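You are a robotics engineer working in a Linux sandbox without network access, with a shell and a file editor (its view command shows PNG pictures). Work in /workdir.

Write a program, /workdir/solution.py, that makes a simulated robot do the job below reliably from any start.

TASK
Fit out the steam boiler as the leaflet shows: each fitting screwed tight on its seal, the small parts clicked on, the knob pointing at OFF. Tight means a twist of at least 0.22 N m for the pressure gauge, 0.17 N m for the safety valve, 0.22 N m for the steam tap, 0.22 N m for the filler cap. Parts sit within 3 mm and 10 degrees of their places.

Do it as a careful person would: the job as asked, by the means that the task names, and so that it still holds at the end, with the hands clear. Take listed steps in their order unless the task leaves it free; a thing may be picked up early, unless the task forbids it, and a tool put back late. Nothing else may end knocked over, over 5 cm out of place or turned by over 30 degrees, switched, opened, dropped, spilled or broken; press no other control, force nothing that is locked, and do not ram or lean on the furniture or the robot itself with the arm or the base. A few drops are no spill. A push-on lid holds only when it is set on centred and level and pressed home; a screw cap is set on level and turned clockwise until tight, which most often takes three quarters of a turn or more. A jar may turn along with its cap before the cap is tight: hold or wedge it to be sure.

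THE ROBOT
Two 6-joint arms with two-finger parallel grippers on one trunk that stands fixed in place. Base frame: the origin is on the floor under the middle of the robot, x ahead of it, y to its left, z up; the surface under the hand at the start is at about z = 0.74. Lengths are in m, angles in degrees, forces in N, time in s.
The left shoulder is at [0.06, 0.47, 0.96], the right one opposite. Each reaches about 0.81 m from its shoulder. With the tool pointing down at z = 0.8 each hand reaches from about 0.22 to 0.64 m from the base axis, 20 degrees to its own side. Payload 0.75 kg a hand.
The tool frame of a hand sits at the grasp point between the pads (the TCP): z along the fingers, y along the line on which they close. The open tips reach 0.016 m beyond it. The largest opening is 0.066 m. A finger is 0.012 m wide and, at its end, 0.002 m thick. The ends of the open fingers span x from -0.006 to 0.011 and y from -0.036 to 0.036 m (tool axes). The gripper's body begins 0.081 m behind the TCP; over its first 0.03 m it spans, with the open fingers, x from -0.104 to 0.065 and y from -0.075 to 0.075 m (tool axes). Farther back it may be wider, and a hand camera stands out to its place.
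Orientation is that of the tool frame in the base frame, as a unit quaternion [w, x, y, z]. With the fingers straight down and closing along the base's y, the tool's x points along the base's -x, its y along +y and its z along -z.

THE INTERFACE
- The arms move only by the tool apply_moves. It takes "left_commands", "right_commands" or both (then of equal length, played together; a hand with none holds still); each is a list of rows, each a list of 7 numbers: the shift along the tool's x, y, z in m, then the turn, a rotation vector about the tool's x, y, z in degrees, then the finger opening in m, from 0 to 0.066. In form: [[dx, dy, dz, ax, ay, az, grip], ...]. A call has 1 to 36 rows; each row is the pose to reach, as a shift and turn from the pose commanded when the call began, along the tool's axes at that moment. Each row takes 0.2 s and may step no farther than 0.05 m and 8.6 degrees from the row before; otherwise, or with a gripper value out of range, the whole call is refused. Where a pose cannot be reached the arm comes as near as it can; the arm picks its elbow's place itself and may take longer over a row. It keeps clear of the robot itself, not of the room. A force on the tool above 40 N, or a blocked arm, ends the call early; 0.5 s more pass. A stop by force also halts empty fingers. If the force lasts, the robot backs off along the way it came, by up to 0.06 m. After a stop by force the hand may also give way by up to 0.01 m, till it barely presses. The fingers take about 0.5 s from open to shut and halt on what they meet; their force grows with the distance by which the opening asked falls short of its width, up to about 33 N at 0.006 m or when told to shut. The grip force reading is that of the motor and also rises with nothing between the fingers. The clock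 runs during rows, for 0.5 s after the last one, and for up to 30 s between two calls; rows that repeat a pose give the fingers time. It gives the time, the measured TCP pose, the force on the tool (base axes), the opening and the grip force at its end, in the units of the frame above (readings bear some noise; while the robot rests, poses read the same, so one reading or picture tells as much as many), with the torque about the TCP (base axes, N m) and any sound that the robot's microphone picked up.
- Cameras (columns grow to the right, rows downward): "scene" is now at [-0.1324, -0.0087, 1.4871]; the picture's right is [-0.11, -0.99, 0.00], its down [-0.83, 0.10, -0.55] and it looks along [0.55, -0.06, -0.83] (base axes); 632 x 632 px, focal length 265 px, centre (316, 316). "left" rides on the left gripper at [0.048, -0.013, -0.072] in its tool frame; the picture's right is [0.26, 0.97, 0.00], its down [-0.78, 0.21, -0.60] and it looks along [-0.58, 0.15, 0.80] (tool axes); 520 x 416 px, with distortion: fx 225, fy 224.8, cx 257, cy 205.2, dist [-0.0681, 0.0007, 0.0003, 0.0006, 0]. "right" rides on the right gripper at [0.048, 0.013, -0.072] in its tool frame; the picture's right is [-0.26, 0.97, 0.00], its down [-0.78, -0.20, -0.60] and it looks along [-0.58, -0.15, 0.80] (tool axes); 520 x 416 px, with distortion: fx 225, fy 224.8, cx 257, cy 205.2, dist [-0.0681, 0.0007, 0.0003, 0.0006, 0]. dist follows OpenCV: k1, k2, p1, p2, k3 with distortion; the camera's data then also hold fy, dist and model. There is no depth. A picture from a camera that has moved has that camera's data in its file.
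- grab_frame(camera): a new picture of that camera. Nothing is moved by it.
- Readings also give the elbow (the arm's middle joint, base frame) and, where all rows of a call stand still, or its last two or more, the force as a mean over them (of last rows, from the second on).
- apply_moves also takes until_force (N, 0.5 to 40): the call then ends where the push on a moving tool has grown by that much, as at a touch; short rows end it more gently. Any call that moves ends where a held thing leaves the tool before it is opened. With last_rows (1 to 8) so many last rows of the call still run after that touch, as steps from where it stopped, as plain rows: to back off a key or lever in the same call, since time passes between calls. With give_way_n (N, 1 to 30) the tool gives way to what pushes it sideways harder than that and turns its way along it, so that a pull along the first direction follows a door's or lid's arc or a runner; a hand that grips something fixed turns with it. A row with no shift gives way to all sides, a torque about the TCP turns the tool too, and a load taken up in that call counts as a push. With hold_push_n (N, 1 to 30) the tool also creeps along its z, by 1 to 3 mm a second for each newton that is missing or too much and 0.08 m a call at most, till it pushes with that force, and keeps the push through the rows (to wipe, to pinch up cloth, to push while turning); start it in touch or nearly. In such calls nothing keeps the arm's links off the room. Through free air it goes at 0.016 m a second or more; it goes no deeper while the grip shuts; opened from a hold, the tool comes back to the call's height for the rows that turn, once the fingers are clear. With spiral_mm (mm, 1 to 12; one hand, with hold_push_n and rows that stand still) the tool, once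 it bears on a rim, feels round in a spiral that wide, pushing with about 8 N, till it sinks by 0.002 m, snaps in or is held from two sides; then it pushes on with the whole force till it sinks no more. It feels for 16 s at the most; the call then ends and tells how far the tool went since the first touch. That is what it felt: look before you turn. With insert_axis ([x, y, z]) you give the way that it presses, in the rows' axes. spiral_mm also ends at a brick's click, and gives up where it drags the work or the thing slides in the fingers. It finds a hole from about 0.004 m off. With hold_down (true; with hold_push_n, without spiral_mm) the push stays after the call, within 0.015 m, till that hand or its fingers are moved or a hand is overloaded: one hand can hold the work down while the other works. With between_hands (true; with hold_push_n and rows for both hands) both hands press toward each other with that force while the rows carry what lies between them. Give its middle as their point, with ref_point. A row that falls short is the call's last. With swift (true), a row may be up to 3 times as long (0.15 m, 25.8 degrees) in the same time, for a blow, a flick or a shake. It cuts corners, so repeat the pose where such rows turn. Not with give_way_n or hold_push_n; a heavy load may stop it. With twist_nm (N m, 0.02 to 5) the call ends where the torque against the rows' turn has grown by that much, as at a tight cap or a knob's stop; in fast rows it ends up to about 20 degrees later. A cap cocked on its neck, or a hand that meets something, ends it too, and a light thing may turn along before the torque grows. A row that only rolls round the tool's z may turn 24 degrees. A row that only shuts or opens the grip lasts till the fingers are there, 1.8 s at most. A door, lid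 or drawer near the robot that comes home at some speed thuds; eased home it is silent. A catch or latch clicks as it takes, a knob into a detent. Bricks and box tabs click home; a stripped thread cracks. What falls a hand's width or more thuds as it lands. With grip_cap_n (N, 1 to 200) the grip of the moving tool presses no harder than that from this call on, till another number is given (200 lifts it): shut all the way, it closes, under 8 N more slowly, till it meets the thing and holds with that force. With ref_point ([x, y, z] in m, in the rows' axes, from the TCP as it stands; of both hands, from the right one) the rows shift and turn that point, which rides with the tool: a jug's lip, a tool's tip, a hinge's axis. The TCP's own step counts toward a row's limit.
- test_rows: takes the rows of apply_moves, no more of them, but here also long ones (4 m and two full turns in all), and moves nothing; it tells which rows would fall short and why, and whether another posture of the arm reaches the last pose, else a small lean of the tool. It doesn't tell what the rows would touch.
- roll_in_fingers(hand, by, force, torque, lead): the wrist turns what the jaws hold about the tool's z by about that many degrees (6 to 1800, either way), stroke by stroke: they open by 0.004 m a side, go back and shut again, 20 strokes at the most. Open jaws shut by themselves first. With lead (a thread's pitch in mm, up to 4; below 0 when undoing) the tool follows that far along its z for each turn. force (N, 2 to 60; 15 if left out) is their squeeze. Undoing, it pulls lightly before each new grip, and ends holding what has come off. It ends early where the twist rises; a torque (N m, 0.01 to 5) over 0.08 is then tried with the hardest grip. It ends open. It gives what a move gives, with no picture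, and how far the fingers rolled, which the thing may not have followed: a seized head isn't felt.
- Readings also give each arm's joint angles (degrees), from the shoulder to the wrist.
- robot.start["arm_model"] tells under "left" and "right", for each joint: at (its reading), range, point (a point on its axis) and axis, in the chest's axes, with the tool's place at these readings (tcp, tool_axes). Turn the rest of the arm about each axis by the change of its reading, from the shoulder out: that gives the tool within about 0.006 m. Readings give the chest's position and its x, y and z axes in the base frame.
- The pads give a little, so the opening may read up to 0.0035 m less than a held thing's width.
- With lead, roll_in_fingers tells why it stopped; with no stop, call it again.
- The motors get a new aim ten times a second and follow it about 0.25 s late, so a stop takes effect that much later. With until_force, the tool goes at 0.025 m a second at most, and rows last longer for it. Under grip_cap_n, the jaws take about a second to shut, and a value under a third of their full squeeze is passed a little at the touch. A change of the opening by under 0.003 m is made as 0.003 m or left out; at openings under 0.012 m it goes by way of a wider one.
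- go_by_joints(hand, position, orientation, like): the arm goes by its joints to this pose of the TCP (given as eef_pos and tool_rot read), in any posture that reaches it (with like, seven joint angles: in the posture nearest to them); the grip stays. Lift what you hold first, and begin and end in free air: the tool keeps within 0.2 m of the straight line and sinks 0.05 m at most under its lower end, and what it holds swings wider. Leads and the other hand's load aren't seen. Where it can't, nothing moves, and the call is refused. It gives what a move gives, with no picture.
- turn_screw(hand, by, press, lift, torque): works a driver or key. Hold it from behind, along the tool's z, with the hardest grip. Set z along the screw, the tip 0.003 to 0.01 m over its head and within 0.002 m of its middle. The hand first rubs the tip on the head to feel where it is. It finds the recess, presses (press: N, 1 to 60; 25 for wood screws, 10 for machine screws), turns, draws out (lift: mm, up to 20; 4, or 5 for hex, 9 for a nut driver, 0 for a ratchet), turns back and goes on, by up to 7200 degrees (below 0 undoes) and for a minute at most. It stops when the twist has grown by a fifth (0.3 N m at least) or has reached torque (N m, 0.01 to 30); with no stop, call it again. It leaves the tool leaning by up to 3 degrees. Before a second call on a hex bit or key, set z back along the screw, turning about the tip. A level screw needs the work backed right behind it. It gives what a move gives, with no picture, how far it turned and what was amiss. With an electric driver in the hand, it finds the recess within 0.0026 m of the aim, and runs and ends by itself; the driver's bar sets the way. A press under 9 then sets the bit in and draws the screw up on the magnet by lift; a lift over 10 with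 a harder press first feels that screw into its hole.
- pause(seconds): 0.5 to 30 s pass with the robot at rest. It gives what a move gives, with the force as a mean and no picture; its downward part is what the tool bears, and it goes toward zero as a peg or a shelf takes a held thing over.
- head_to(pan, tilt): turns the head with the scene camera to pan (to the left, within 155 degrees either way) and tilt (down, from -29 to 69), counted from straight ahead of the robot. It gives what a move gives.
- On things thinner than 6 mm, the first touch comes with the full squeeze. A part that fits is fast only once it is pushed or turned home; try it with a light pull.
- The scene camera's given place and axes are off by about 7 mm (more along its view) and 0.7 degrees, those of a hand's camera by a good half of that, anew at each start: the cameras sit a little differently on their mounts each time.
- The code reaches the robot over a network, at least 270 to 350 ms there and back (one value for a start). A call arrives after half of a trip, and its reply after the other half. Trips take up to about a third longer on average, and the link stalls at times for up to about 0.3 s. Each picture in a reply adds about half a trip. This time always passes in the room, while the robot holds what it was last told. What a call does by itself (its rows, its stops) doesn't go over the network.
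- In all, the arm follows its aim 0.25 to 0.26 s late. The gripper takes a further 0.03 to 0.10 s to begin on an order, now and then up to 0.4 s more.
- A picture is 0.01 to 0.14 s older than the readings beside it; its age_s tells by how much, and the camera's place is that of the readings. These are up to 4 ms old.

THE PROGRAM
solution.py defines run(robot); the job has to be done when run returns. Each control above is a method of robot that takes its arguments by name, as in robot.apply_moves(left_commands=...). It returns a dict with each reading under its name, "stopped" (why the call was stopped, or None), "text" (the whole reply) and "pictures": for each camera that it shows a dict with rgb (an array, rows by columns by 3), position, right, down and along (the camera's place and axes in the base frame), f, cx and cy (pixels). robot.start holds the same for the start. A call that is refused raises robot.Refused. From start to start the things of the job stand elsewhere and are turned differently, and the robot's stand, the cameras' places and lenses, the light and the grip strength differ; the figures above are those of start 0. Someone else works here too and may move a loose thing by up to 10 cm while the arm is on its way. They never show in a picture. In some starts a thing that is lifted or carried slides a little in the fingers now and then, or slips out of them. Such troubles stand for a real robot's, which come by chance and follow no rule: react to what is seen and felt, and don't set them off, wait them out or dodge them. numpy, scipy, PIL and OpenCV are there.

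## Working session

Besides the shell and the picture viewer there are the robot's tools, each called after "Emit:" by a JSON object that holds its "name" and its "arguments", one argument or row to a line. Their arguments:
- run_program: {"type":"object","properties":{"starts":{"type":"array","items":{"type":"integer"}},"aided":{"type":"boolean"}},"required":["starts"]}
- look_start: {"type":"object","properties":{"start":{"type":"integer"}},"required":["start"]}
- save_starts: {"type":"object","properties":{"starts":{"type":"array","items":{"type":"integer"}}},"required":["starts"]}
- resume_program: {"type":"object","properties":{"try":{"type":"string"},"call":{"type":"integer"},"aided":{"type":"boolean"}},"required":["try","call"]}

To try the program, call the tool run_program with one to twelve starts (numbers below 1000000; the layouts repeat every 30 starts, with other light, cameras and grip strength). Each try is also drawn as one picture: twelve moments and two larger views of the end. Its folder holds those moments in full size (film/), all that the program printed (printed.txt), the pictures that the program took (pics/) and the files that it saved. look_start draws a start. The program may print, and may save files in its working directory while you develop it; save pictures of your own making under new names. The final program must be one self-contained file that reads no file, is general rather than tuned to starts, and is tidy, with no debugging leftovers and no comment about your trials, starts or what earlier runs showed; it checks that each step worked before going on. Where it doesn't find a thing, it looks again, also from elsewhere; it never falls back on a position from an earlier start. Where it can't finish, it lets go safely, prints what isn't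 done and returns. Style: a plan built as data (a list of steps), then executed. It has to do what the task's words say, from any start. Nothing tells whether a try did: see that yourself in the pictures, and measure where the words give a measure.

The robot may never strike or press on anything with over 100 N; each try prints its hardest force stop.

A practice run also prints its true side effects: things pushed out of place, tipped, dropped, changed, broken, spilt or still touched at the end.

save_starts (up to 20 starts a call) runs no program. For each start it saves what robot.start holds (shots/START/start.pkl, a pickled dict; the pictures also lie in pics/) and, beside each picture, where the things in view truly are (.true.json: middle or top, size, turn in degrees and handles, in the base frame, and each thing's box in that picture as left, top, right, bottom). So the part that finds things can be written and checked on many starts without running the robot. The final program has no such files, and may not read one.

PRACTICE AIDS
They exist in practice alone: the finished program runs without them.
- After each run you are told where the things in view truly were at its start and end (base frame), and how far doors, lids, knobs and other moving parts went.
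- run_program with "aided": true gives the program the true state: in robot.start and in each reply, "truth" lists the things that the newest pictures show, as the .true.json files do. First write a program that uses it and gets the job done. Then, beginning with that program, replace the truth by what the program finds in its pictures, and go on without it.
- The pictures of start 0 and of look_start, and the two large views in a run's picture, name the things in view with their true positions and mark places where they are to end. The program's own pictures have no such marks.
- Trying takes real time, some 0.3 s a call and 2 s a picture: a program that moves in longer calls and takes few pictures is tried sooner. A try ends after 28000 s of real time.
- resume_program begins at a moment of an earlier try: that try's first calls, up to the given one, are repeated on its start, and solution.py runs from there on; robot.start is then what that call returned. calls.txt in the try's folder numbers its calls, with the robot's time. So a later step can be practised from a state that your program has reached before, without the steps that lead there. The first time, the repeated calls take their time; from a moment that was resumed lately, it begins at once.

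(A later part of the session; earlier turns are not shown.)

Emit:
{"name": "resume_program", "arguments": {
  "try": "013_start0",
  "call": 52,
  "aided": true
}}

```text
start 0: the program ran to its end; ended at 197 s after 47 calls; force stops 0; side effects: none; picture: runs/018_start0/film.png
truly, at the start (base frame, m): blue seal middle [0.454, 0.379, 0.764], turned -118.0 degrees; red seal middle [0.421, 0.317, 0.764], turned -118.0 degrees; green seal middle [0.52, 0.344, 0.764], turned -118.0 degrees; black seal middle [0.487, 0.282, 0.764], turned -118.0 degrees; strainer middle [0.291, 0.23, 0.759], turned 105.0 degrees; pressure gauge middle [0.568, -0.437, 0.762], turned 49.0 degrees; safety valve middle [0.642, -0.297, 0.753], turned 118.0 degrees; steam tap middle [0.306, -0.402, 0.751], turned 27.0 degrees; filler cap middle [0.57, -0.311, 0.773], turned 96.0 degrees; red handwheel middle [0.374, -0.261, 0.748], turned -95.0 degrees; green lamp lens middle [0.317, -0.006, 0.748], turned -40.0 degrees; heat knob middle [0.69, -0.181, 0.75], turned -176.0 degrees; blue outlet stopper middle [0.388, -0.465, 0.75], turned -123.0 degrees; stopper stand middle [0.305, -0.205, 0.75], turned -90.0 degrees; seal board middle [0.473, 0.329, 0.754], turned -118.0 degrees
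truly, at the end (base frame, m): blue seal middle [0.447, 0.381, 0.764], turned -117.0 degrees; red seal middle [0.419, 0.318, 0.767], turned -115.0 degrees; green seal middle [0.514, 0.347, 0.764], turned -117.0 degrees; black seal middle [0.475, 0.287, 0.764], turned -109.0 degrees; strainer middle [0.291, 0.23, 0.759], turned 105.0 degrees; pressure gauge middle [0.568, -0.437, 0.762], turned 49.0 degrees; safety valve middle [0.642, -0.297, 0.753], turned 118.0 degrees; steam tap middle [0.306, -0.402, 0.751], turned 27.0 degrees; filler cap middle [0.57, -0.311, 0.773], turned 96.0 degrees; red handwheel middle [0.374, -0.261, 0.748], turned -95.0 degrees; green lamp lens middle [0.317, -0.006, 0.748], turned -40.0 degrees; heat knob middle [0.69, -0.181, 0.75], turned -176.0 degrees; blue outlet stopper middle [0.388, -0.465, 0.75], turned -123.0 degrees; seal board middle [0.467, 0.332, 0.754], turned -117.0 degrees; stopper stand middle [0.305, -0.205, 0.75], turned -90.0 degrees; fitting board middle [0.5, -0.305, 0.75], turned -90.0 degrees
 #1 confirm 0.62 black seal d=[-0.1  0.1  0.2  0.1  0.   3.1] tilt 0.1 (0)
 #2 confirm 0.57 black seal d=[-0.3  0.  -0.6  0.   0.1 -0.2] tilt 0.2 (0)
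black seal 0.004 [-2.06  0.9   2.22] 0.0508 [0.484, 0.283, 0.767] 1 [0.471, 0.33, 0.754] 0
!! apply_moves 159.4 stopped in row 2 (left hand): the held thing left the tool; the commanded pose is now the measured one ['stopped in row 2 (left hand): the held thing left the tool; the commanded pose is now the measured one']
 #3 confirm 0.73 red seal d=[-2.9  1.2 -0.2  0.   0.   1. ] tilt 0.1 (0)
 #4 confirm 0.70 red seal d=[-0.3  0.  -0.1  0.   0.   1. ] tilt 0.1 (0)
red seal 0.004 [-1.95  1.27  3.57] 0.0262 [0.415, 0.319, 0.767] 1 [0.467, 0.332, 0.754] 0
red seal 0.008 [-1.08  0.04  6.83] 0.0262 [0.416, 0.318, 0.771] 0 [0.467, 0.332, 0.754] 0
red seal 0.012 [-0.94 -0.62 11.31] 0.0262 [0.416, 0.317, 0.775] 0 [0.467, 0.332, 0.754] 0
red seal 0.018 [ 1.84 -0.61 18.59] 0.0262 [0.419, 0.318, 0.783] 1 [0.467, 0.332, 0.754] 0
red seal 0.03 [ 0.37  0.86 30.64] 0.0262 [0.417, 0.319, 0.795] 0 [0.467, 0.332, 0.754] 0
20 0.0259 18.9
33 0.0255 32.1
```

```bash
cd /workdir && ls && wc -l src/*.py dev/*.py && cat mk.sh && ls runs/018_start0 runs/018_start0/pics
```

```text
dev
mk.sh
pics
runs
shots
solution.py
src
start0
tab.py
   102 src/a_geometry.py
   175 src/b_arm.py
   128 src/c_space.py
   131 src/d_solids.py
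   210 src/e_vision.py
   137 src/f_things.py
   307 src/g_world.py
    79 src/h_moves.py
    96 src/i_grasps.py
   103 src/j_hands.py
   131 dev/a_geometry.py
    40 dev/ba.py
   121 dev/base.py
    43 dev/boil.py
    14 dev/boil2.py
    20 dev/cam.py
    13 dev/e1.py
    23 dev/e10.py
    17 dev/e11.py
    18 dev/e2.py
    27 dev/e3.py
    64 dev/e4.py
    17 dev/e5.py
    20 dev/e6.py
    19 dev/e7.py
    26 dev/e8.py
    21 dev/e9.py
    21 dev/fake.py
    20 dev/fing.py
    48 dev/fing2.py
    58 dev/kba.py
    35 dev/kin.py
    28 dev/lib.py
    17 dev/mont.py
    35 dev/pm.py
    61 dev/rec.py
    15 dev/show.py
     3 dev/sub.py
     6 dev/sv.py
    24 dev/t1.py
    27 dev/t10.py
    24 dev/t11.py
     7 dev/t12.py
    15 dev/t13.py
    18 dev/t14.py
    21 dev/t15.py
    16 dev/t16.py
    13 dev/t17.py
    25 dev/t18.py
     9 dev/t19.py
    16 dev/t2.py
     8 dev/t20.py
    13 dev/t21.py
    15 dev/t22.py
    12 dev/t23.py
     6 dev/t24.py
     6 dev/t25.py
    22 dev/t26.py
    17 dev/t27.py
    15 dev/t3.py
    23 dev/t4.py
    22 dev/t5.py
    21 dev/t6.py
    12 dev/t7.py
    28 dev/t8.py
    19 dev/t9.py
    15 dev/top.py
   114 dev/vis0.py
  3032 total
#!/bin/bash
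# usage: mk.sh experiment.py  -> builds solution.py from src + recorder + experiment
cd /workdir && cat src/[a-y]_*.py dev/rec.py dev/$1 > solution.py && python3 -c "import ast;ast.parse(open('solution.py').read())"
runs/018_start0:
calls.txt
film
film.png
fit001.jpg
fit002.jpg
fit003.jpg
fit004.jpg
log.pkl
pics
printed.txt
solution.py

runs/018_start0/pics:
071_right.json
071_right.png
075_left.json
075_left.png
077_left.json
077_left.png
084_left.json
084_left.png
086_left.json
086_left.png
088_left.json
088_left.png
091_left.json
091_left.png
095_left.json
095_left.png
098_left.json
098_left.png
104_left.json
104_left.png
107_left.json
107_left.png
109_left.json
109_left.png
111_left.json
111_left.png
113_left.json
113_left.png
115_left.json
115_left.png
118_left.json
118_left.png
119_left.json
119_left.png
```

```bash
cd /workdir && cat src/a_geometry.py src/b_arm.py src/c_space.py
```

```text
from functools import cached_property

import cv2
import numpy as np
from scipy.spatial import ConvexHull
from scipy.spatial.transform import Rotation

# ---------------------------------------------------------------------------- rigid geometry
# Poses are 4x4 matrices, lengths are in metres and angles in degrees.

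MM = 0.001
UP = np.array([0.0, 0.0, 1.0])
norm = np.linalg.norm


def unit(v):
    return np.asarray(v, float) / np.maximum(norm(v, axis=-1, keepdims=True), 1e-12)


def ramp(value, low, high):
    return np.clip((value - low) / (high - low), 0, 1)


def turn(vector):
    return Rotation.from_rotvec(np.radians(vector)).as_matrix()


def turn_of(R):
    return Rotation.from_matrix(R).as_rotvec(degrees=True)


def pose(p=(0, 0, 0), R=None):
    T = np.eye(4)
    T[:3, 3] = p
    if R is not None:
        T[:3, :3] = R
    return T


def identities(shape):
    return np.tile(np.eye(4), shape + (1, 1))


def rot(axis, angle):
    """The turn about the axis 'x', 'y' or 'z'; an array of angles gives an array of poses."""
    i, j = {'x': (1, 2), 'y': (2, 0), 'z': (0, 1)}[axis]
    T = identities(np.shape(angle))
    T[..., i, i] = T[..., j, j] = np.cos(np.radians(angle))
    T[..., j, i] = np.sin(np.radians(angle))
    T[..., i, j] = -T[..., j, i]
    return T


def shift(x=0.0, y=0.0, z=0.0):
    T = identities(np.broadcast(x, y, z).shape)
    T[..., 0, 3], T[..., 1, 3], T[..., 2, 3] = x, y, z
    return T


def inverse(T):
    return np.linalg.inv(T)


def apply(T, points):
    points = np.asarray(points, float)
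    if points.ndim == 1:
        return T[..., :3, :3] @ points + T[..., :3, 3]
    return points @ np.swapaxes(T[..., :3, :3], -1, -2) + T[..., None, :3, 3]


def nudge(T, x, centre=None):
    """T shifted by x[:3] and turned by x[3:] about a centre, all in the outer frame."""
    x = np.asarray(x, float)
    centre = T[:3, 3] if centre is None else centre
    move = identities(x.shape[:-1])
    move[..., :3, :3] = turn(x[..., 3:6])
    move[..., :3, 3] = centre + x[..., :3] - move[..., :3, :3] @ centre
    return move @ T


def gap(A, B):
    """The nudge that takes pose B to pose A."""
    return np.r_[A[:3, 3] - B[:3, 3], turn_of(A[:3, :3] @ B[:3, :3].T)]


def between(A, B, step=0.006, swing=3.0):
    """Poses along the straight way from A to B, both included."""
    x = gap(B, A)
    count = int(max(norm(x[:3]) / step, norm(x[3:]) / swing)) + 2
    return nudge(A, np.linspace(0, 1, count)[:, None] * x)


def wrap(angle, period=360.0):
    return (angle + period / 2) % period - period / 2


def heading(v):
    return np.degrees(np.arctan2(v[..., 1], v[..., 0]))


def angle_between(a, b):
    return np.degrees(np.arccos(np.clip((unit(a) * unit(b)).sum(-1), -1, 1)))


# ---------------------------------------------------------------------------- the arms
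# Joints: waist, shoulder, elbow, forearm roll, wrist pitch, wrist roll.

SIDES = ('left', 'right')
SIGN = {'left': 1, 'right': -1}
SHOULDER = {side: np.array([0.06, 0.47 * SIGN[side], 0.96]) for side in SIDES}
UPPER_ARM, CRANK, FOREARM, HAND = np.hypot(0.3, 0.06), np.degrees(np.arctan2(0.06, 0.3)), 0.3, 0.2
LOWEST = np.array([-110, -70, 34, -160, 15, -168.0])
HIGHEST = np.array([110, 64, 165, 160, 119, 168.0])
WIDE = 0.066
TIP = np.array([0.0043, 0.0, 0.016])

class Trouble(Exception):
    """A step went otherwise than planned."""


def forward(side, q):
    """The tool pose at joint angles q."""
    q = np.moveaxis(np.asarray(q, float), -1, 0)
    return (shift(*SHOULDER[side]) @ rot('z', q[0]) @ rot('y', q[1]) @ shift(0.06, 0, 0.3) @ rot('y', q[2])
            @ shift(z=FOREARM) @ rot('z', q[3]) @ rot('y', q[4]) @ rot('z', q[5]) @ shift(z=HAND))


def solve(side, T):
    """The joint angles for tool pose T, with the elbow up and the wrist bent down."""
    wrist = T[..., :3, 3] - HAND * T[..., :3, 2] - SHOULDER[side]
    cosine = ((wrist ** 2).sum(-1) - UPPER_ARM ** 2 - FOREARM ** 2) / (2 * UPPER_ARM * FOREARM)
    bend = np.arccos(np.clip(cosine, -1, 1))
    pitch = np.arctan2(norm(wrist[..., :2], axis=-1), wrist[..., 2]) \
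        - np.arctan2(FOREARM * np.sin(bend), UPPER_ARM + FOREARM * np.cos(bend))
    waist, shoulder, elbow = heading(wrist), np.degrees(pitch) - CRANK, np.degrees(bend) + CRANK
    M = rot('y', -shoulder - elbow) @ rot('z', -waist) @ T
    return np.stack([waist, shoulder, elbow, heading(M[..., :2, 2]), angle_between(M[..., :3, 2], UP),
                     heading(M[..., 2, :2] * [-1, 1])], -1)


def slack(q):
    """Degrees left to the nearest working limit of a joint; negative beyond one."""
    return np.minimum(q - LOWEST, HIGHEST - q).min(-1)


def jacobian(side, q, point):
    """How a point on the tool shifts, and the tool turns, for a degree of each joint."""
    T = forward(side, np.vstack([q, q + 0.01 * np.eye(6)])) @ pose(point)
    return np.stack([gap(moved, T[0]) * 100 for moved in T[1:]], 1)


def nominal_mount(side):
    s = SIGN[side]
    axes = np.array([[0.2572 * s, 0.9663, 0], [-0.7755, 0.2064 * s, -0.5966], [-0.5765, 0.1534 * s, 0.8026]])
    return pose([0.048, -0.013 * s, -0.072], Rotation.from_matrix(axes.T).as_matrix())


def servo_model(q):
    """How far each joint sags from its aim, and how far friction makes it trail."""
    _, shoulder, elbow, roll, pitch, _ = np.moveaxis(np.radians(q), -1, 0)
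    sine, cosine = np.sin(shoulder + elbow), np.cos(shoulder + elbow)
    upper, fore, one = 0.06 * np.cos(shoulder) + 0.3 * np.sin(shoulder), 0.3 * sine, np.ones(np.shape(roll))
    hand = HAND * (sine * np.cos(pitch) + cosine * np.sin(pitch) * np.cos(roll))
    sag = [0 * one, 0.03 + 3.83 * upper + 2.31 * fore + 1.71 * hand, -0.35 + 2.43 * fore + 0.19 * hand,
           -2.7 * HAND * sine * np.sin(pitch) * np.sin(roll), 1.2 * hand, 0 * one]
    friction = [0.12 * one, 0.5 + 1.46 * upper + 1.36 * fore + 0.51 * hand, 0.05 + 1.68 * fore - 1.92 * hand,
                0.2 * one, 0.3 * one, 0.25 * one]
    return np.stack(sag, -1), np.stack(friction, -1)


class Arm:
    """One arm: what it was told, what it reads, and where it truly is."""

    def __init__(self, robot, side):
        self.robot, self.side = robot, side
        self.offset = np.zeros(6)
        self.mount, self.stand = nominal_mount(side), np.eye(4)
        self.aim, self.in_step = None, False
        self.lean = np.zeros(6)
        self.grip = WIDE
        self.held, self.in_hand = None, None
        self.take_reading(robot.start)

    def take_reading(self, reply):
        w, x, y, z = reply[self.side + '_tool_rot']
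        read = pose(reply[self.side + '_eef_pos'], Rotation.from_quat([x, y, z, w]).as_matrix())
        self.read = solve(self.side, read)
        self.width = reply[self.side + '_gripper_width']
        self.squeeze = reply[self.side + '_grasp_force']
        self.force = np.array(reply[self.side + '_contact_force'])
        self.reply = reply

    @property
    def q(self):
        return self.read + self.offset

    @property
    def tool(self):
        return self.tool_at(self.q)

    def tool_at(self, q):
        return self.stand @ forward(self.side, q)

    def joints_for(self, T):
        return solve(self.side, inverse(self.stand) @ T)

    def jump(self, q):
        """Goes by the joints through free air, which also makes the commanded pose known."""
        aim = q - self.offset - servo_model(q)[0]
        T = forward(self.side, aim)
        x, y, z, w = Rotation.from_matrix(T[:3, :3]).as_quat()
        like = np.insert(aim * [-SIGN[self.side], 1, 1, -SIGN[self.side], 1, -SIGN[self.side]], 2, 0)
        self.take_reading(self.robot.go_by_joints(hand=self.side, position=T[:3, 3].tolist(),
                                                  orientation=[w, x, y, z], like=like.tolist()))
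        self.aim, self.in_step, self.lean = aim, True, np.zeros(6)

    def command(self, aims, pace=1.0, wait=0, **options):
        """Plays a path of commanded joint angles; pace is the share of the top speed."""
        aims = np.vstack([self.aim, aims])
        T = forward(self.side, aims)
        swing = Rotation.from_matrix(np.swapaxes(T[:-1, :3, :3], 1, 2) @ T[1:, :3, :3]).magnitude()
        lengths = np.maximum.reduce([norm(np.diff(T[:, :3, 3], axis=0), axis=1) / 0.042, np.degrees(swing) / 7.6,
                                     np.abs(np.diff(aims, axis=0)).max(1) / 10]) / pace
        clock = np.r_[0, np.cumsum(lengths + 1e-9)]
        ticks = np.linspace(0, clock[-1], int(clock[-1]) + 2)[1:]
        aims = np.stack([np.interp(ticks, clock, joint) for joint in aims.T], 1)
        aims = np.vstack([aims, np.tile(aims[-1], (wait, 1))])
        while len(aims):
            steps = inverse(forward(self.side, self.aim)) @ forward(self.side, aims[:36])
            turns = turn_of(steps[:, :3, :3])
            count = 1 + int(np.cumprod(norm(np.diff(turns, axis=0), axis=1) < 8.5).sum())
            rows = np.c_[steps[:, :3, 3], turns, np.full(len(steps), self.grip)][:count]
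            lead = self.aim - self.read
            reply = self.robot.apply_moves(**{self.side + '_commands': rows.tolist()}, **options)
            self.take_reading(reply)
            self.aim, aims = aims[count - 1], aims[count:]
            if reply['stopped'] or 'out of reach' in reply['text']:
                self.aim, self.in_step = self.read + (0 if reply['stopped'] else np.clip(lead, -1, 1)), False
                return False
        return True

    def follow(self, path, **options):
        """Leads the joints along a path of true angles, allowing for their sag and friction."""
        path = np.vstack([self.q, path])
        leans = [self.lean]
        for step in np.diff(path, axis=0):
            leans.append(np.clip(leans[-1] + step / 0.2, -1, 1))
        sag, friction = servo_model(path)
        aims = path - self.offset - sag + 0.85 * friction * leans
        aims += (self.aim - aims[0]) * np.exp(-norm(path - path[0], axis=1, keepdims=True) / 40)
        self.lean = leans[-1]
        return self.command(aims[1:], **options)

    def slide(self, T, **options):
        """Moves the tool along a straight line."""
        path = self.joints_for(between(self.tool, T)[1:])
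        if slack(path).min() < -5:
            raise Trouble('the arm cannot reach that far')
        return self.follow(path, **options)

    def nudge(self, x, point, **options):
        """Shifts and turns the commanded pose by x about a point that rides on the tool."""
        aim = self.tool_at(self.aim)
        return self.command(self.joints_for(between(aim, nudge(aim, x, apply(aim, point)))[1:]), **options)

    def home_in(self, T, point, across=0.6 * MM, tries=10):
        """Comes down on T in small steps, which keeps the sticking joints sliding one way, and takes out at
        each step what a point on the tool is off sideways."""
        for _ in range(tries):
            error = gap(T @ pose(point), self.tool @ pose(point))
            if error[2] > -1.0 * MM and norm(error[:2]) < across:
                return True
            step = error * [0.6, 0.6, 0, 0.4, 0.4, 0.4]
            step[2] = np.clip(0.65 * error[2], -3.5 * MM, 0)
            if not self.nudge(step, point):
                raise Trouble(f'the {self.side} arm was stopped')
        return False


# ---------------------------------------------------------------------------- free space

TABLE = 0.74


class Bulk:
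    """A box or an upright cylinder in its own frame, for keeping clear of."""

    def __init__(self, T, half, round_=False):
        self.T, self.half, self.round = T, np.asarray(half, float), round_
        self.back, self.radius = inverse(T), norm(half)

    def moved(self, T):
        return Bulk(T @ self.T, self.half, self.round)

    def distance(self, points):
        d = np.abs(points @ self.back[:3, :3].T + self.back[:3, 3])
        if self.round:
            d = np.stack([np.hypot(d[..., 0], d[..., 1]), d[..., 2]], -1)
        d -= self.half[-d.shape[-1]:]
        return norm(np.maximum(d, 0), axis=-1) + np.minimum(d.max(-1), 0)

    def surface(self):
        """Points spread over the outside."""
        heights = np.linspace(-1, 1, int(self.half[2] / 0.006) + 2)
        angles = np.radians(np.arange(0, 360, 30))
        ring = np.c_[np.cos(angles), np.sin(angles)] if self.round else \
            np.array([(1, 1), (1, -1), (-1, 1), (-1, -1)])
        return apply(self.T, np.array([[x, y, z] for z in heights for x, y in ring]) * self.half)


def post(radius, low, high, at=(0, 0)):
    """A cylinder from sizes in mm."""
    return Bulk(shift(at[0] * MM, at[1] * MM, (low + high) / 2 * MM),
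                np.array([radius, radius, (high - low) / 2]) * MM, True)


def slab(x, y, z):
    """A box from its spans in mm."""
    spans = np.array([x, y, z]) * MM
    return Bulk(pose(spans.mean(1)), np.diff(spans)[:, 0] / 2)


def finger_section(z):
    """The spans of a finger at z along the tool: across it, and outward from the half opening (mm)."""
    return [np.interp(z, [-55, 16], ends) for ends in ((-26.4, -0.65), (23.35, 9.17), (7.13, 0), (32.9, 1.93))]


def gripper_balls():
    """Balls (x, y, z, radius in mm) that cover one finger, and those that cover the rest of the hand."""
    finger = []
    for z in (16, 11, 5, -2, -10, -19, -29, -40, -52, -66):
        low, high, inner, outer = finger_section(z)
        high = 29 if z < -45 else high
        finger += [(x, y, z, (16 - z) * 0.04) for x in np.linspace(low, high, 3)
                   for y in ((inner, outer) if z > -15 else (inner, (inner + outer) / 2, outer))]
    body = [(x, y, -97, 19) for x in (-16, 16) for y in np.linspace(-62, 62, 7)]
    body += [(55, y, -88, 18) for y in (-14, 14)] + [(38, 0, -97, 16)]
    body += [(x, y, z, 23) for x, z in ((-100, -124), (-78, -130), (-50, -130)) for y in (-8, 8)]
    body += [(0, 0, z, 48) for z in (-145, -180, -215)]
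    return np.array(finger) * MM, np.array(body) * MM


FINGER_BALLS, BODY_BALLS = gripper_balls()


def hand_balls(width):
    finger = FINGER_BALLS + [0, width / 2, 0, 0]
    return np.vstack([finger, finger * [1, -1, 1, 1], BODY_BALLS])


def clearance(tools, balls, bulks, enough=0.03):
    """For each tool pose, the least gap between the balls that ride on it and the table or a bulk."""
    tools = tools.reshape(-1, 4, 4)
    points = apply(tools, balls[:, :3])
    gaps = np.minimum((points[..., 2] - TABLE - balls[:, 3]).min(1), enough)
    coarse = apply(tools, np.array([(0, 0, -0.02), (0, 0, -0.13)]))
    reach = [np.max((norm(balls[:, :3] - (0, 0, z), axis=1) + balls[:, 3])[part], initial=0) + enough
             for z, part in ((-0.02, balls[:, 2] > -0.06), (-0.13, balls[:, 2] <= -0.06))]
    for bulk in bulks:
        near = (bulk.distance(coarse) < reach).any(1) & (gaps > -0.004)
        if near.any():
            gaps[near] = np.minimum(gaps[near], (bulk.distance(points[near]) - balls[:, 3]).min(1))
    return gaps


def joint_line(a, b):
    count = int(np.max(np.abs(b - a) * [1, 1, 0.8, 0.3, 0.35, 0.2]) / 1.5) + 2
    return np.linspace(a, b, count)


def route(arm, start, goal, balls, bulks, margin=0.025):
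    """A joint path that keeps a margin, less only where it leaves its start and nears its goal."""
    ends = arm.tool_at(np.array([start, goal]))
    end_gaps = clearance(ends, balls, bulks)

    def line_is_free(a, b):
        T = arm.tool_at(joint_line(a, b))
        wanted = [gap_ - 0.002 + 0.2 * norm(T[:, :3, 3] - end[:3, 3], axis=1) for gap_, end in zip(end_gaps, ends)]
        return np.all(clearance(T, balls, bulks) >= np.minimum(margin, np.minimum(*wanted)))

    def lifted(q, height):
        T = arm.tool_at(q)
        inward = unit((SHOULDER[arm.side] - T[:3, 3]) * [1, 1, 0])
        options = arm.joints_for(np.array([pose(UP * height + inward * d) @ T for d in np.arange(0, 0.16, 0.015)]))
        return next((option for option in options if slack(option) > -3), q)

    heights = (0, 0.04, 0.08, 0.13, 0.19, 0.26)
    leaving, nearing = ([q if h == 0 else lifted(q, h) for h in heights] for q in (start, goal))
    ways = [[start, leaving[i], nearing[j], goal] for i in range(6) for j in range(6)]
    ways.sort(key=lambda way: sum(len(joint_line(a, b)) for a, b in zip(way, way[1:])))
    rng = np.random.default_rng(0)
    for _ in range(40):
        via = (start + goal) / 2 + rng.normal(size=6) * [20, 12, 15, 20, 15, 20] + [0, -25, 10, 0, 0, 0]
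        ways.append([start, leaving[rng.integers(4)], np.clip(via, LOWEST, HIGHEST), nearing[rng.integers(4)], goal])
    checked = {}
    for way in ways:
        for a, b in zip(way, way[1:]):
            key = a.tobytes() + b.tobytes()
            if key not in checked:
                checked[key] = line_is_free(a, b)
            if not checked[key]:
                break
        else:
            return np.vstack([start] + [joint_line(a, b)[1:] for a, b in zip(way, way[1:])])
    return None
```

```bash
cd /workdir && cat src/d_solids.py src/e_vision.py
```

```text
# ---------------------------------------------------------------------------- shapes, as cameras see them

RED, GREEN, BLUE, BRASS, STEEL, GREY, BLACK, WHITE, WOOD, VAGUE, HOLE, NOTHING = range(12)


class Solid:
    """A convex body of one material, lofted through rings of corner points."""

    def __init__(self, rings, material):
        a = np.asarray(rings, float)
        b = np.roll(a, -1, 1)
        count, sides = a.shape[:2]
        self.material, self.rings, self.corners = material, a, a.reshape(-1, 3)
        self.centre = self.corners.mean(0)
        self.radius = norm(self.corners - self.centre, axis=1).max()
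        caps = [np.cross(a[i], b[i]).sum(0) for i in (0, -1)]
        normals = unit(np.vstack([np.cross(b[1:] - a[:-1], a[1:] - b[:-1]).reshape(-1, 3), caps]))
        on_face = np.vstack([((a[1:] + b[:-1]) / 2).reshape(-1, 3), a[0, 0], a[-1, 0]])
        self.normals = normals * np.sign(((on_face - self.centre) * normals).sum(1))[:, None]
        self.offsets = (self.normals * on_face).sum(1)
        walls = np.arange((count - 1) * sides).reshape(count - 1, sides)
        bands = np.vstack([np.full(sides, walls.size), walls, np.full(sides, walls.size + 1)])
        self.start = np.vstack([a.reshape(-1, 3), a[:-1].reshape(-1, 3)])
        self.end = np.vstack([b.reshape(-1, 3), a[1:].reshape(-1, 3)])
        self.faces = np.c_[np.r_[bands[:-1].ravel(), walls.ravel()],
                           np.r_[bands[1:].ravel(), np.roll(walls, 1, 1).ravel()]]

    def moved(self, T):
        return Solid(apply(T, self.rings), self.material)

    def hit(self, eye, rays):
        """Distance along each unit ray to this solid, infinite where the ray misses it."""
        slope = rays @ self.normals.T + 1e-12
        t = (self.offsets - self.normals @ eye) / slope
        enter = np.where(slope < 0, t, -np.inf).max(1)
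        leave = np.where(slope > 0, t, np.inf).min(1)
        return np.where((enter < leave) & (enter > 0), enter, np.inf)

    def outline(self, eye):
        """Start, end and outward direction of the edges that bound this solid as seen from the eye."""
        front = self.normals @ eye > self.offsets
        edges = front[self.faces[:, 0]] != front[self.faces[:, 1]]
        return self.start[edges], self.end[edges], self.normals[self.faces[edges]].sum(1)


def lathe(material, profile, at=(0, 0), sides=24, phase=0.0, frame=None):
    """A turned solid from (radius, height) pairs in mm; with few sides, a prism."""
    angles = np.radians(phase + np.arange(sides) * 360 / sides)
    grow = 1 + 3.3 / sides ** 2 if sides > 10 else 1.0
    rings = np.array([np.c_[at[0] + r * grow * np.cos(angles), at[1] + r * grow * np.sin(angles),
                            np.full(sides, z)] for r, z in profile]) * MM
    return Solid(rings if frame is None else apply(frame, rings), material)


def drum(material, radius, low, high, chamfer=0.0, **placing):
    top = [(radius, high - chamfer), (radius - chamfer, high)] if chamfer else [(radius, high)]
    return lathe(material, [(radius, low)] + top, **placing)


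def loft(material, *sections):
    """A solid through rectangles, each given as (x span, y span, height) in mm."""
    return Solid(np.array([[(x[0], y[0], z), (x[1], y[0], z), (x[1], y[1], z), (x[0], y[1], z)]
                           for x, y, z in sections]) * MM, material)


def block(material, x, y, z):
    return loft(material, (x, y, z[0]), (x, y, z[1]))


def ring(material, inner, outer, height, pieces=18):
    """The pieces of a flat ring, from sizes in mm."""
    angles = np.linspace(0, 2 * np.pi, pieces + 1)
    spokes = np.c_[np.cos(angles), np.sin(angles), 0 * angles] * (1 + 3.3 / pieces ** 2)
    return [Solid((np.array([inner * a, outer * a, outer * b, inner * b]) + [[[0, 0, 0]], [[0, 0, height]]]) * MM,
                  material) for a, b in zip(spokes, spokes[1:])]


def within_cone(centres, radii, rays):
    """Which balls each ray from the origin passes through: one row for a ball."""
    along = np.maximum(centres @ rays.T, 0)
    return (centres ** 2).sum(-1)[..., None] - along ** 2 < np.square(radii)[..., None]


class Shape:
    """Solids that move as one."""

    def __init__(self, *solids):
        self.solids = solids
        self.centres = np.array([solid.centre for solid in solids])
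        self.radii = np.array([solid.radius for solid in solids])
        self.corners = np.vstack([solid.corners for solid in solids])
        self.centre = (self.corners.min(0) + self.corners.max(0)) / 2
        self.radius = norm(self.corners - self.centre, axis=1).max()

    @cached_property
    def skin(self):
        """Points spread evenly over the open faces, with their normals and materials; the length
        of a normal is the point's weight, which makes small patches of a colour count for more."""
        rng, samples = np.random.default_rng(0), []
        hulls = [ConvexHull(solid.corners) for solid in self.solids]
        density = 300 / sum(hull.area for hull in hulls)
        for solid, hull in zip(self.solids, hulls):
            a, b, c = np.moveaxis(solid.corners[hull.simplices], 1, 0)
            areas = np.cumsum(norm(np.cross(b - a, c - a), axis=1)) / 2 * density
            faces = np.searchsorted(areas, np.arange(rng.random(), areas[-1]))
            points = np.einsum('nk,nkd->nd', rng.dirichlet([1, 1, 1], len(faces)), solid.corners[hull.simplices[faces]])
            samples.append(np.c_[points, hull.equations[faces, :3], np.full(len(faces), solid.material)])
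        samples = np.vstack(samples)
        outside = samples[:, :3] + 0.02 * MM * samples[:, 3:6]
        buried = np.any([(outside @ solid.normals.T < solid.offsets).all(1) for solid in self.solids], 0)
        samples = samples[~buried & (samples[:, 6] < VAGUE)]
        materials = samples[:, 6].astype(int)
        return samples[:, :3], samples[:, 3:6] / np.sqrt(np.bincount(materials)[materials, None] + 3), materials


def cast(bodies, rays):
    """Distance and material of what each ray meets first; bodies are (shape, pose in the camera's frame)."""
    distance, material = np.full(len(rays), np.inf), np.full(len(rays), NOTHING)
    for shape, T in bodies:
        near = np.flatnonzero(within_cone(apply(T, shape.centre), shape.radius, rays))
        if not len(near):
            continue
        eye, local = -T[:3, 3] @ T[:3, :3], rays[near] @ T[:3, :3]
        for solid, passes in zip(shape.solids, within_cone(shape.centres - eye, shape.radii, local)):
            if passes.any():
                t, which = solid.hit(eye, local[passes]), near[passes]
                closer = t < distance[which]
                distance[which[closer]], material[which[closer]] = t[closer], solid.material
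    return distance, material


# ---------------------------------------------------------------------------- fitting shapes to pictures

TONES = np.array([(1 / 3, 1 / 3, 1 / 3), (1, -1, 0), (0.5, 0.5, -1)])


def material_maps(rgb):
    """For each material, how much each pixel looks like it, from 0 to 255."""
    r, g, b = cv2.split(cv2.GaussianBlur(rgb.astype(np.float32) / 255, (0, 0), 0.7))
    high, low = np.maximum(np.maximum(r, g), b), np.minimum(np.minimum(r, g), b)
    scale = high + 0.06
    red = ramp((r - g - np.maximum(g - b, 0)) / scale, 0.18, 0.36)
    yellow = (g - b) / (g + 0.03)
    gleam = ramp(g / scale, 0.82, 0.88) * ramp(yellow, 0.08, 0.18) * ramp(r, 0.8, 0.95)
    brass = np.maximum(ramp(yellow, 0.41, 0.55) * (r > 0.9 * g) * (r < 2.2 * g), gleam)
    colourless = ramp((high - low + 0.5 * (r - b)) / scale, 0.42, 0.24)
    brown = ramp((r - b) / scale, 0.15, 0.3) * (1 - red) * (1 - brass) * (r > g)
    level = np.quantile(r[brown > 0.9], 0.5) if (brown > 0.9).any() else 0.5
    level = np.clip(level, 0.38, 0.62)
    grey = colourless * ramp(high, 0.13, 0.24)
    dark = np.maximum(ramp(high, 0.27, 0.17), ramp(high / cv2.blur(scale, (15, 15)), 0.72, 0.52))
    black = np.maximum(colourless * ramp(high, 0.75, 0.45), 0.8 * dark * (1 - brass) * (1 - red))
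    maps = {RED: red, GREEN: ramp((g - np.maximum(r, b)) / scale, 0.05, 0.22), BLUE: ramp((b - r) / scale, 0.25, 0.45),
            BRASS: brass, STEEL: grey, GREY: grey, BLACK: black,
            WHITE: colourless * ramp(low, 0.5, 0.72), WOOD: brown * ramp(r / level, 1.25, 1.5), VAGUE: 0 * r, HOLE: 0 * r,
            NOTHING: brown * (1 - black)}
    return np.array([(maps[material] * 255).astype(np.uint8) for material in range(NOTHING + 1)])


class View:
    """One picture and the lens that took it."""

    def __init__(self, picture):
        self.rgb = np.ascontiguousarray(picture['rgb'], np.uint8)
        self.size = np.array(self.rgb.shape[1::-1])
        self.focal = np.array([picture['f'], picture.get('fy', picture['f'])])
        self.middle = np.array([picture['cx'], picture['cy']])
        self.distortion = picture.get('dist', np.zeros(5))
        self.maps = material_maps(self.rgb)

    def project(self, points):
        x, y = np.moveaxis(points[..., :2] / np.maximum(points[..., 2:], 1e-3), -1, 0)
        k1, k2, p1, p2 = self.distortion[:4]
        square = np.minimum(x * x + y * y, 3.6)
        radial = 1 + square * (k1 + k2 * square)
        return np.stack([x * radial + 2 * p1 * x * y + p2 * (square + 2 * x * x),
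                         y * radial + 2 * p2 * x * y + p1 * (square + 2 * y * y)], -1) * self.focal + self.middle

    def rays(self, pixels):
        rays = np.c_[(pixels - self.middle) / self.focal, np.ones(len(pixels))]
        for _ in range(8):
            rays[:, :2] += (pixels - self.project(rays)) / self.focal
        return unit(rays)

    def contains(self, pixels, border=4):
        return ((pixels > border) & (pixels < self.size - 1 - border)).all(-1)

    def cells(self, pixels, cell=1):
        """Row and column indices of the cells that hold these pixels."""
        index = ((np.clip(pixels, 0, self.size - 1) + 0.5) / cell).astype(int)
        return index[..., 1], index[..., 0]

    def likeness(self, materials, pixels):
        return self.maps[(materials, *self.cells(pixels))] / 255


class Backdrop:
    """What the known bodies hide in a view, and which colours they account for."""
    CELL = 4

    def __init__(self, view, bodies):
        columns, rows = -(-view.size // self.CELL)
        pixels = (np.mgrid[:rows, :columns][::-1].reshape(2, -1).T + 0.5) * self.CELL - 0.5
        distance, material = (a.reshape(rows, columns) for a in cast(bodies, view.rays(pixels)))
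        self.view, self.distance = view, distance
        colourless = (STEEL, GREY, BLACK, WHITE)
        self.fresh = np.array([cv2.erode((~np.isin(material, colourless if kind in colourless else kind))
                                         .astype(np.uint8), np.ones((3, 3))) for kind in range(NOTHING + 1)])

    def evidence(self, points, materials):
        """For points in the camera's frame: whether each would show, and whether its material shows there."""
        pixels = self.view.project(points)
        cells = self.view.cells(pixels, self.CELL)
        shows = self.view.contains(pixels) & (self.distance[cells] > norm(points, axis=-1) * 0.95 - 0.004)
        return shows * self.fresh[(materials, *cells)], self.view.likeness(materials, pixels)

    def overlap(self, shape, poses):
        """How well the shape, at each pose, covers pixels of its own colours: 1 at best, 0 where unseen."""
        points, normals, materials = shape.skin
        points = apply(poses, points)
        facing = np.maximum(-(normals @ np.swapaxes(poses[:, :3, :3], 1, 2) * unit(points)).sum(-1), 0)
        shows, likeness = self.evidence(points, materials)
        return (facing * shows * (likeness - 0.35) / 0.65).sum(1) / (facing.sum(1) + 1e-9)


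def search(score, covariance, seeds=None, rounds=8):
    """The parameters that score best near any of the seeds, bred from the best so far in ever smaller steps."""
    rng = np.random.default_rng(0)
    root = np.linalg.cholesky(covariance)
    seeds = np.zeros((1, len(root))) if seeds is None else seeds
    kept = np.c_[np.zeros(seeds.shape), seeds, score(seeds)]
    for i in range(rounds):
        young = np.resize(kept, (max(160, 3 * len(kept)), kept.shape[1]))
        z, seed = np.split(young[:, :-1], 2, axis=1)
        z += rng.normal(size=z.shape) * (rng.random(z.shape) < 0.6) * 1.2 * 0.7 ** i
        young[:, -1] = score(seed + z @ root.T) - 0.006 * (z ** 2).sum(1)
        kept = np.vstack([kept, young])
        kept = kept[np.argsort(-kept[:, -1])[:max(4, 32 >> i // 2)]]
    z, seed = np.split(kept[0, :-1], 2)
    return seed + root @ z, kept[0, -1]


class Outline:
    """The open outline of a shape in a view, and the picture's edges that lie nearest to it."""

    def __init__(self, view, shape, T, others, reach):
        eye = -T[:3, 3] @ T[:3, :3]
        edges = [solid.outline(eye) for solid in shape.solids]
        inner = np.repeat([solid.material for solid in shape.solids], [len(edge[0]) for edge in edges])
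        start, end, outward = (np.vstack(column) for column in zip(*edges))
        start, end, outward = apply(T, start), apply(T, end), outward @ T[:3, :3].T
        lengths = norm(np.cross(unit(start), unit(end)), axis=1) * view.focal[0]
        marks = np.arange(1.0, lengths.sum(), max(2.5, lengths.sum() / 700))
        i = np.searchsorted(np.cumsum(lengths), marks)
        points = end[i] + ((np.cumsum(lengths)[i] - marks) / lengths[i])[:, None] * (start - end)[i]
        framed = view.contains(view.project(points)) & (points[:, 2] > 0.55 * norm(points[:, :2], axis=1))
        points, i = points[framed], i[framed]
        side = unit(np.cross(points, (end - start)[i]))
        side *= np.sign((side * outward[i]).sum(1) + 1e-12)[:, None] / view.focal[0]
        rays = np.vstack([unit(unit(points) + k * side) for k in (-1.5, 0.3, 1.5)])
        distance, material = (a.reshape(3, -1) for a in cast([(shape, T)] + others, rays))
        depth = norm(points, axis=1)
        open_ = (material[0] == inner[i]) & (material[2] != inner[i]) & (material[1] == material[2]) \
            & (distance[1] > depth - 0.0015) & (distance[2] > depth - 0.006)
        self.points, self.count = points[open_], open_.sum()
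        if self.count:
            self.match(view, unit(end - start)[i][open_], side[open_], inner[i][open_], material[2][open_], reach)

    def match(self, view, tangent, side, inner, outer, reach):
        pixels = view.project(self.points)
        along = unit(view.project(self.points + 1e-4 * tangent) - pixels)
        across = along[:, ::-1] * [1, -1]
        across *= np.sign(((view.project(self.points + 0.02 * side) - pixels) * across).sum(1))[:, None]
        steps = np.arange(-reach - 2, reach + 2.01, 0.5)
        line = pixels[:, None] + steps[:, None] * across[:, None]
        tones = sum(cv2.remap(view.rgb, (line + k * along[:, None]).astype(np.float32), None, cv2.INTER_CUBIC,
                              borderMode=cv2.BORDER_REPLICATE) / 765 for k in (-0.8, 0, 0.8)) @ TONES.T
        slope = norm(tones[:, 2:] - tones[:, :-2], axis=2)
        before, here, after = slope[:, 2:-4], slope[:, 3:-3], slope[:, 4:-2]
        fall = [maps[:, :-8] - maps[:, 8:] for maps in (view.likeness(m[:, None], line) for m in (inner, outer))]
        contrast = np.clip(np.maximum(fall[0], 0.5 * (fall[0] - fall[1])), 0, 1)
        merit = here / (here + 0.08) * (0.4 + 0.6 * contrast) * np.exp(-0.5 * (steps[4:-4] / (0.8 * reach)) ** 2)
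        merit *= (here >= before) & (here > after)
        best = np.arange(self.count), merit.argmax(1)
        a, b, c = before[best], here[best], after[best]
        self.offset = steps[4:-4][best[1]] + 0.25 * np.clip((a - c) / (a - 2 * b + c - 1e-9), -2, 2)
        self.weight = (merit[best] > 0) * b ** 2 / (b ** 2 + 0.04 ** 2) * (0.4 + 0.6 * contrast[best])
        moves = [np.broadcast_to(axis, self.points.shape) for axis in np.eye(3)]
        moves += [np.radians(np.cross(axis, self.points)) for axis in np.eye(3)]
        self.rates = np.stack([((view.project(self.points + 1e-6 * move) - pixels) * across).sum(1) * 1e6
                               for move in moves], 1)

    @property
    def support(self):
        """How many points of the outline lie on an edge of the right colours."""
        return (self.weight * np.exp(-(self.offset / 1.2) ** 2)).sum() if self.count else 0.0


VIEW_DOUBT = np.diag([0.15 * MM] * 3 + [0.07] * 3) ** 2


def fit(targets, covariance, x=None, reaches=(6, 5, 4, 3, 2, 2)):
    """Moves parameters till outlines lie on edges. A target is (view, shape, place, other bodies), where
    place(x) is the shape's pose in that view. Returns the parameters, their covariance and the outlines."""
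    prior = np.linalg.inv(covariance)
    x = np.zeros(len(prior)) if x is None else x
    probe = np.sqrt(np.diag(covariance)) * 1e-3
    for reach in reaches:
        outlines, terms = [], []
        for view, shape, place, others in targets:
            poses = place(np.vstack([x, x + np.diag(probe)]))
            outlines.append(Outline(view, shape, poses[0], others, reach))
            if outlines[-1].count > 5:
                moves = poses[1:] @ inverse(poses[0])
                terms.append((outlines[-1], np.c_[moves[:, :3, 3], turn_of(moves[:, :3, :3])].T / probe))
        twists = [np.zeros(6) for _ in terms]
        for width in (0.8, 0.5, 0.35, 0.3):
            information, pull, sums = prior.copy(), -prior @ x, []
            for (outline, chain), twist in zip(terms, twists):
                weight = outline.weight / (1 + ((outline.rates @ twist - outline.offset) / (width * reach)) ** 2) ** 2
                H, g = outline.rates.T @ (weight[:, None] * outline.rates), outline.rates.T @ (weight * outline.offset)
                soften = np.linalg.inv(np.eye(6) + H @ VIEW_DOUBT)
                sums.append((soften @ H, soften @ g))
                information += chain.T @ sums[-1][0] @ chain
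                pull += chain.T @ sums[-1][1]
            step = np.linalg.solve(information, pull)
            twists = [chain @ step + VIEW_DOUBT @ (g - H @ chain @ step) for (_, chain), (H, g) in zip(terms, sums)]
        x = x + step
    return x, np.linalg.inv(information), outlines


def agreement(outlines):
    """The share of the outlines that the pictures bear out."""
    return sum(outline.support for outline in outlines) / (sum(outline.count for outline in outlines) + 10)


def vary(T, centre, x):
    """T turned about its own z by x[6], then nudged by x[:6] about a centre given in its own frame."""
    return nudge(T, x[..., :6], apply(T, centre)) @ rot('z', x[..., 6])
```

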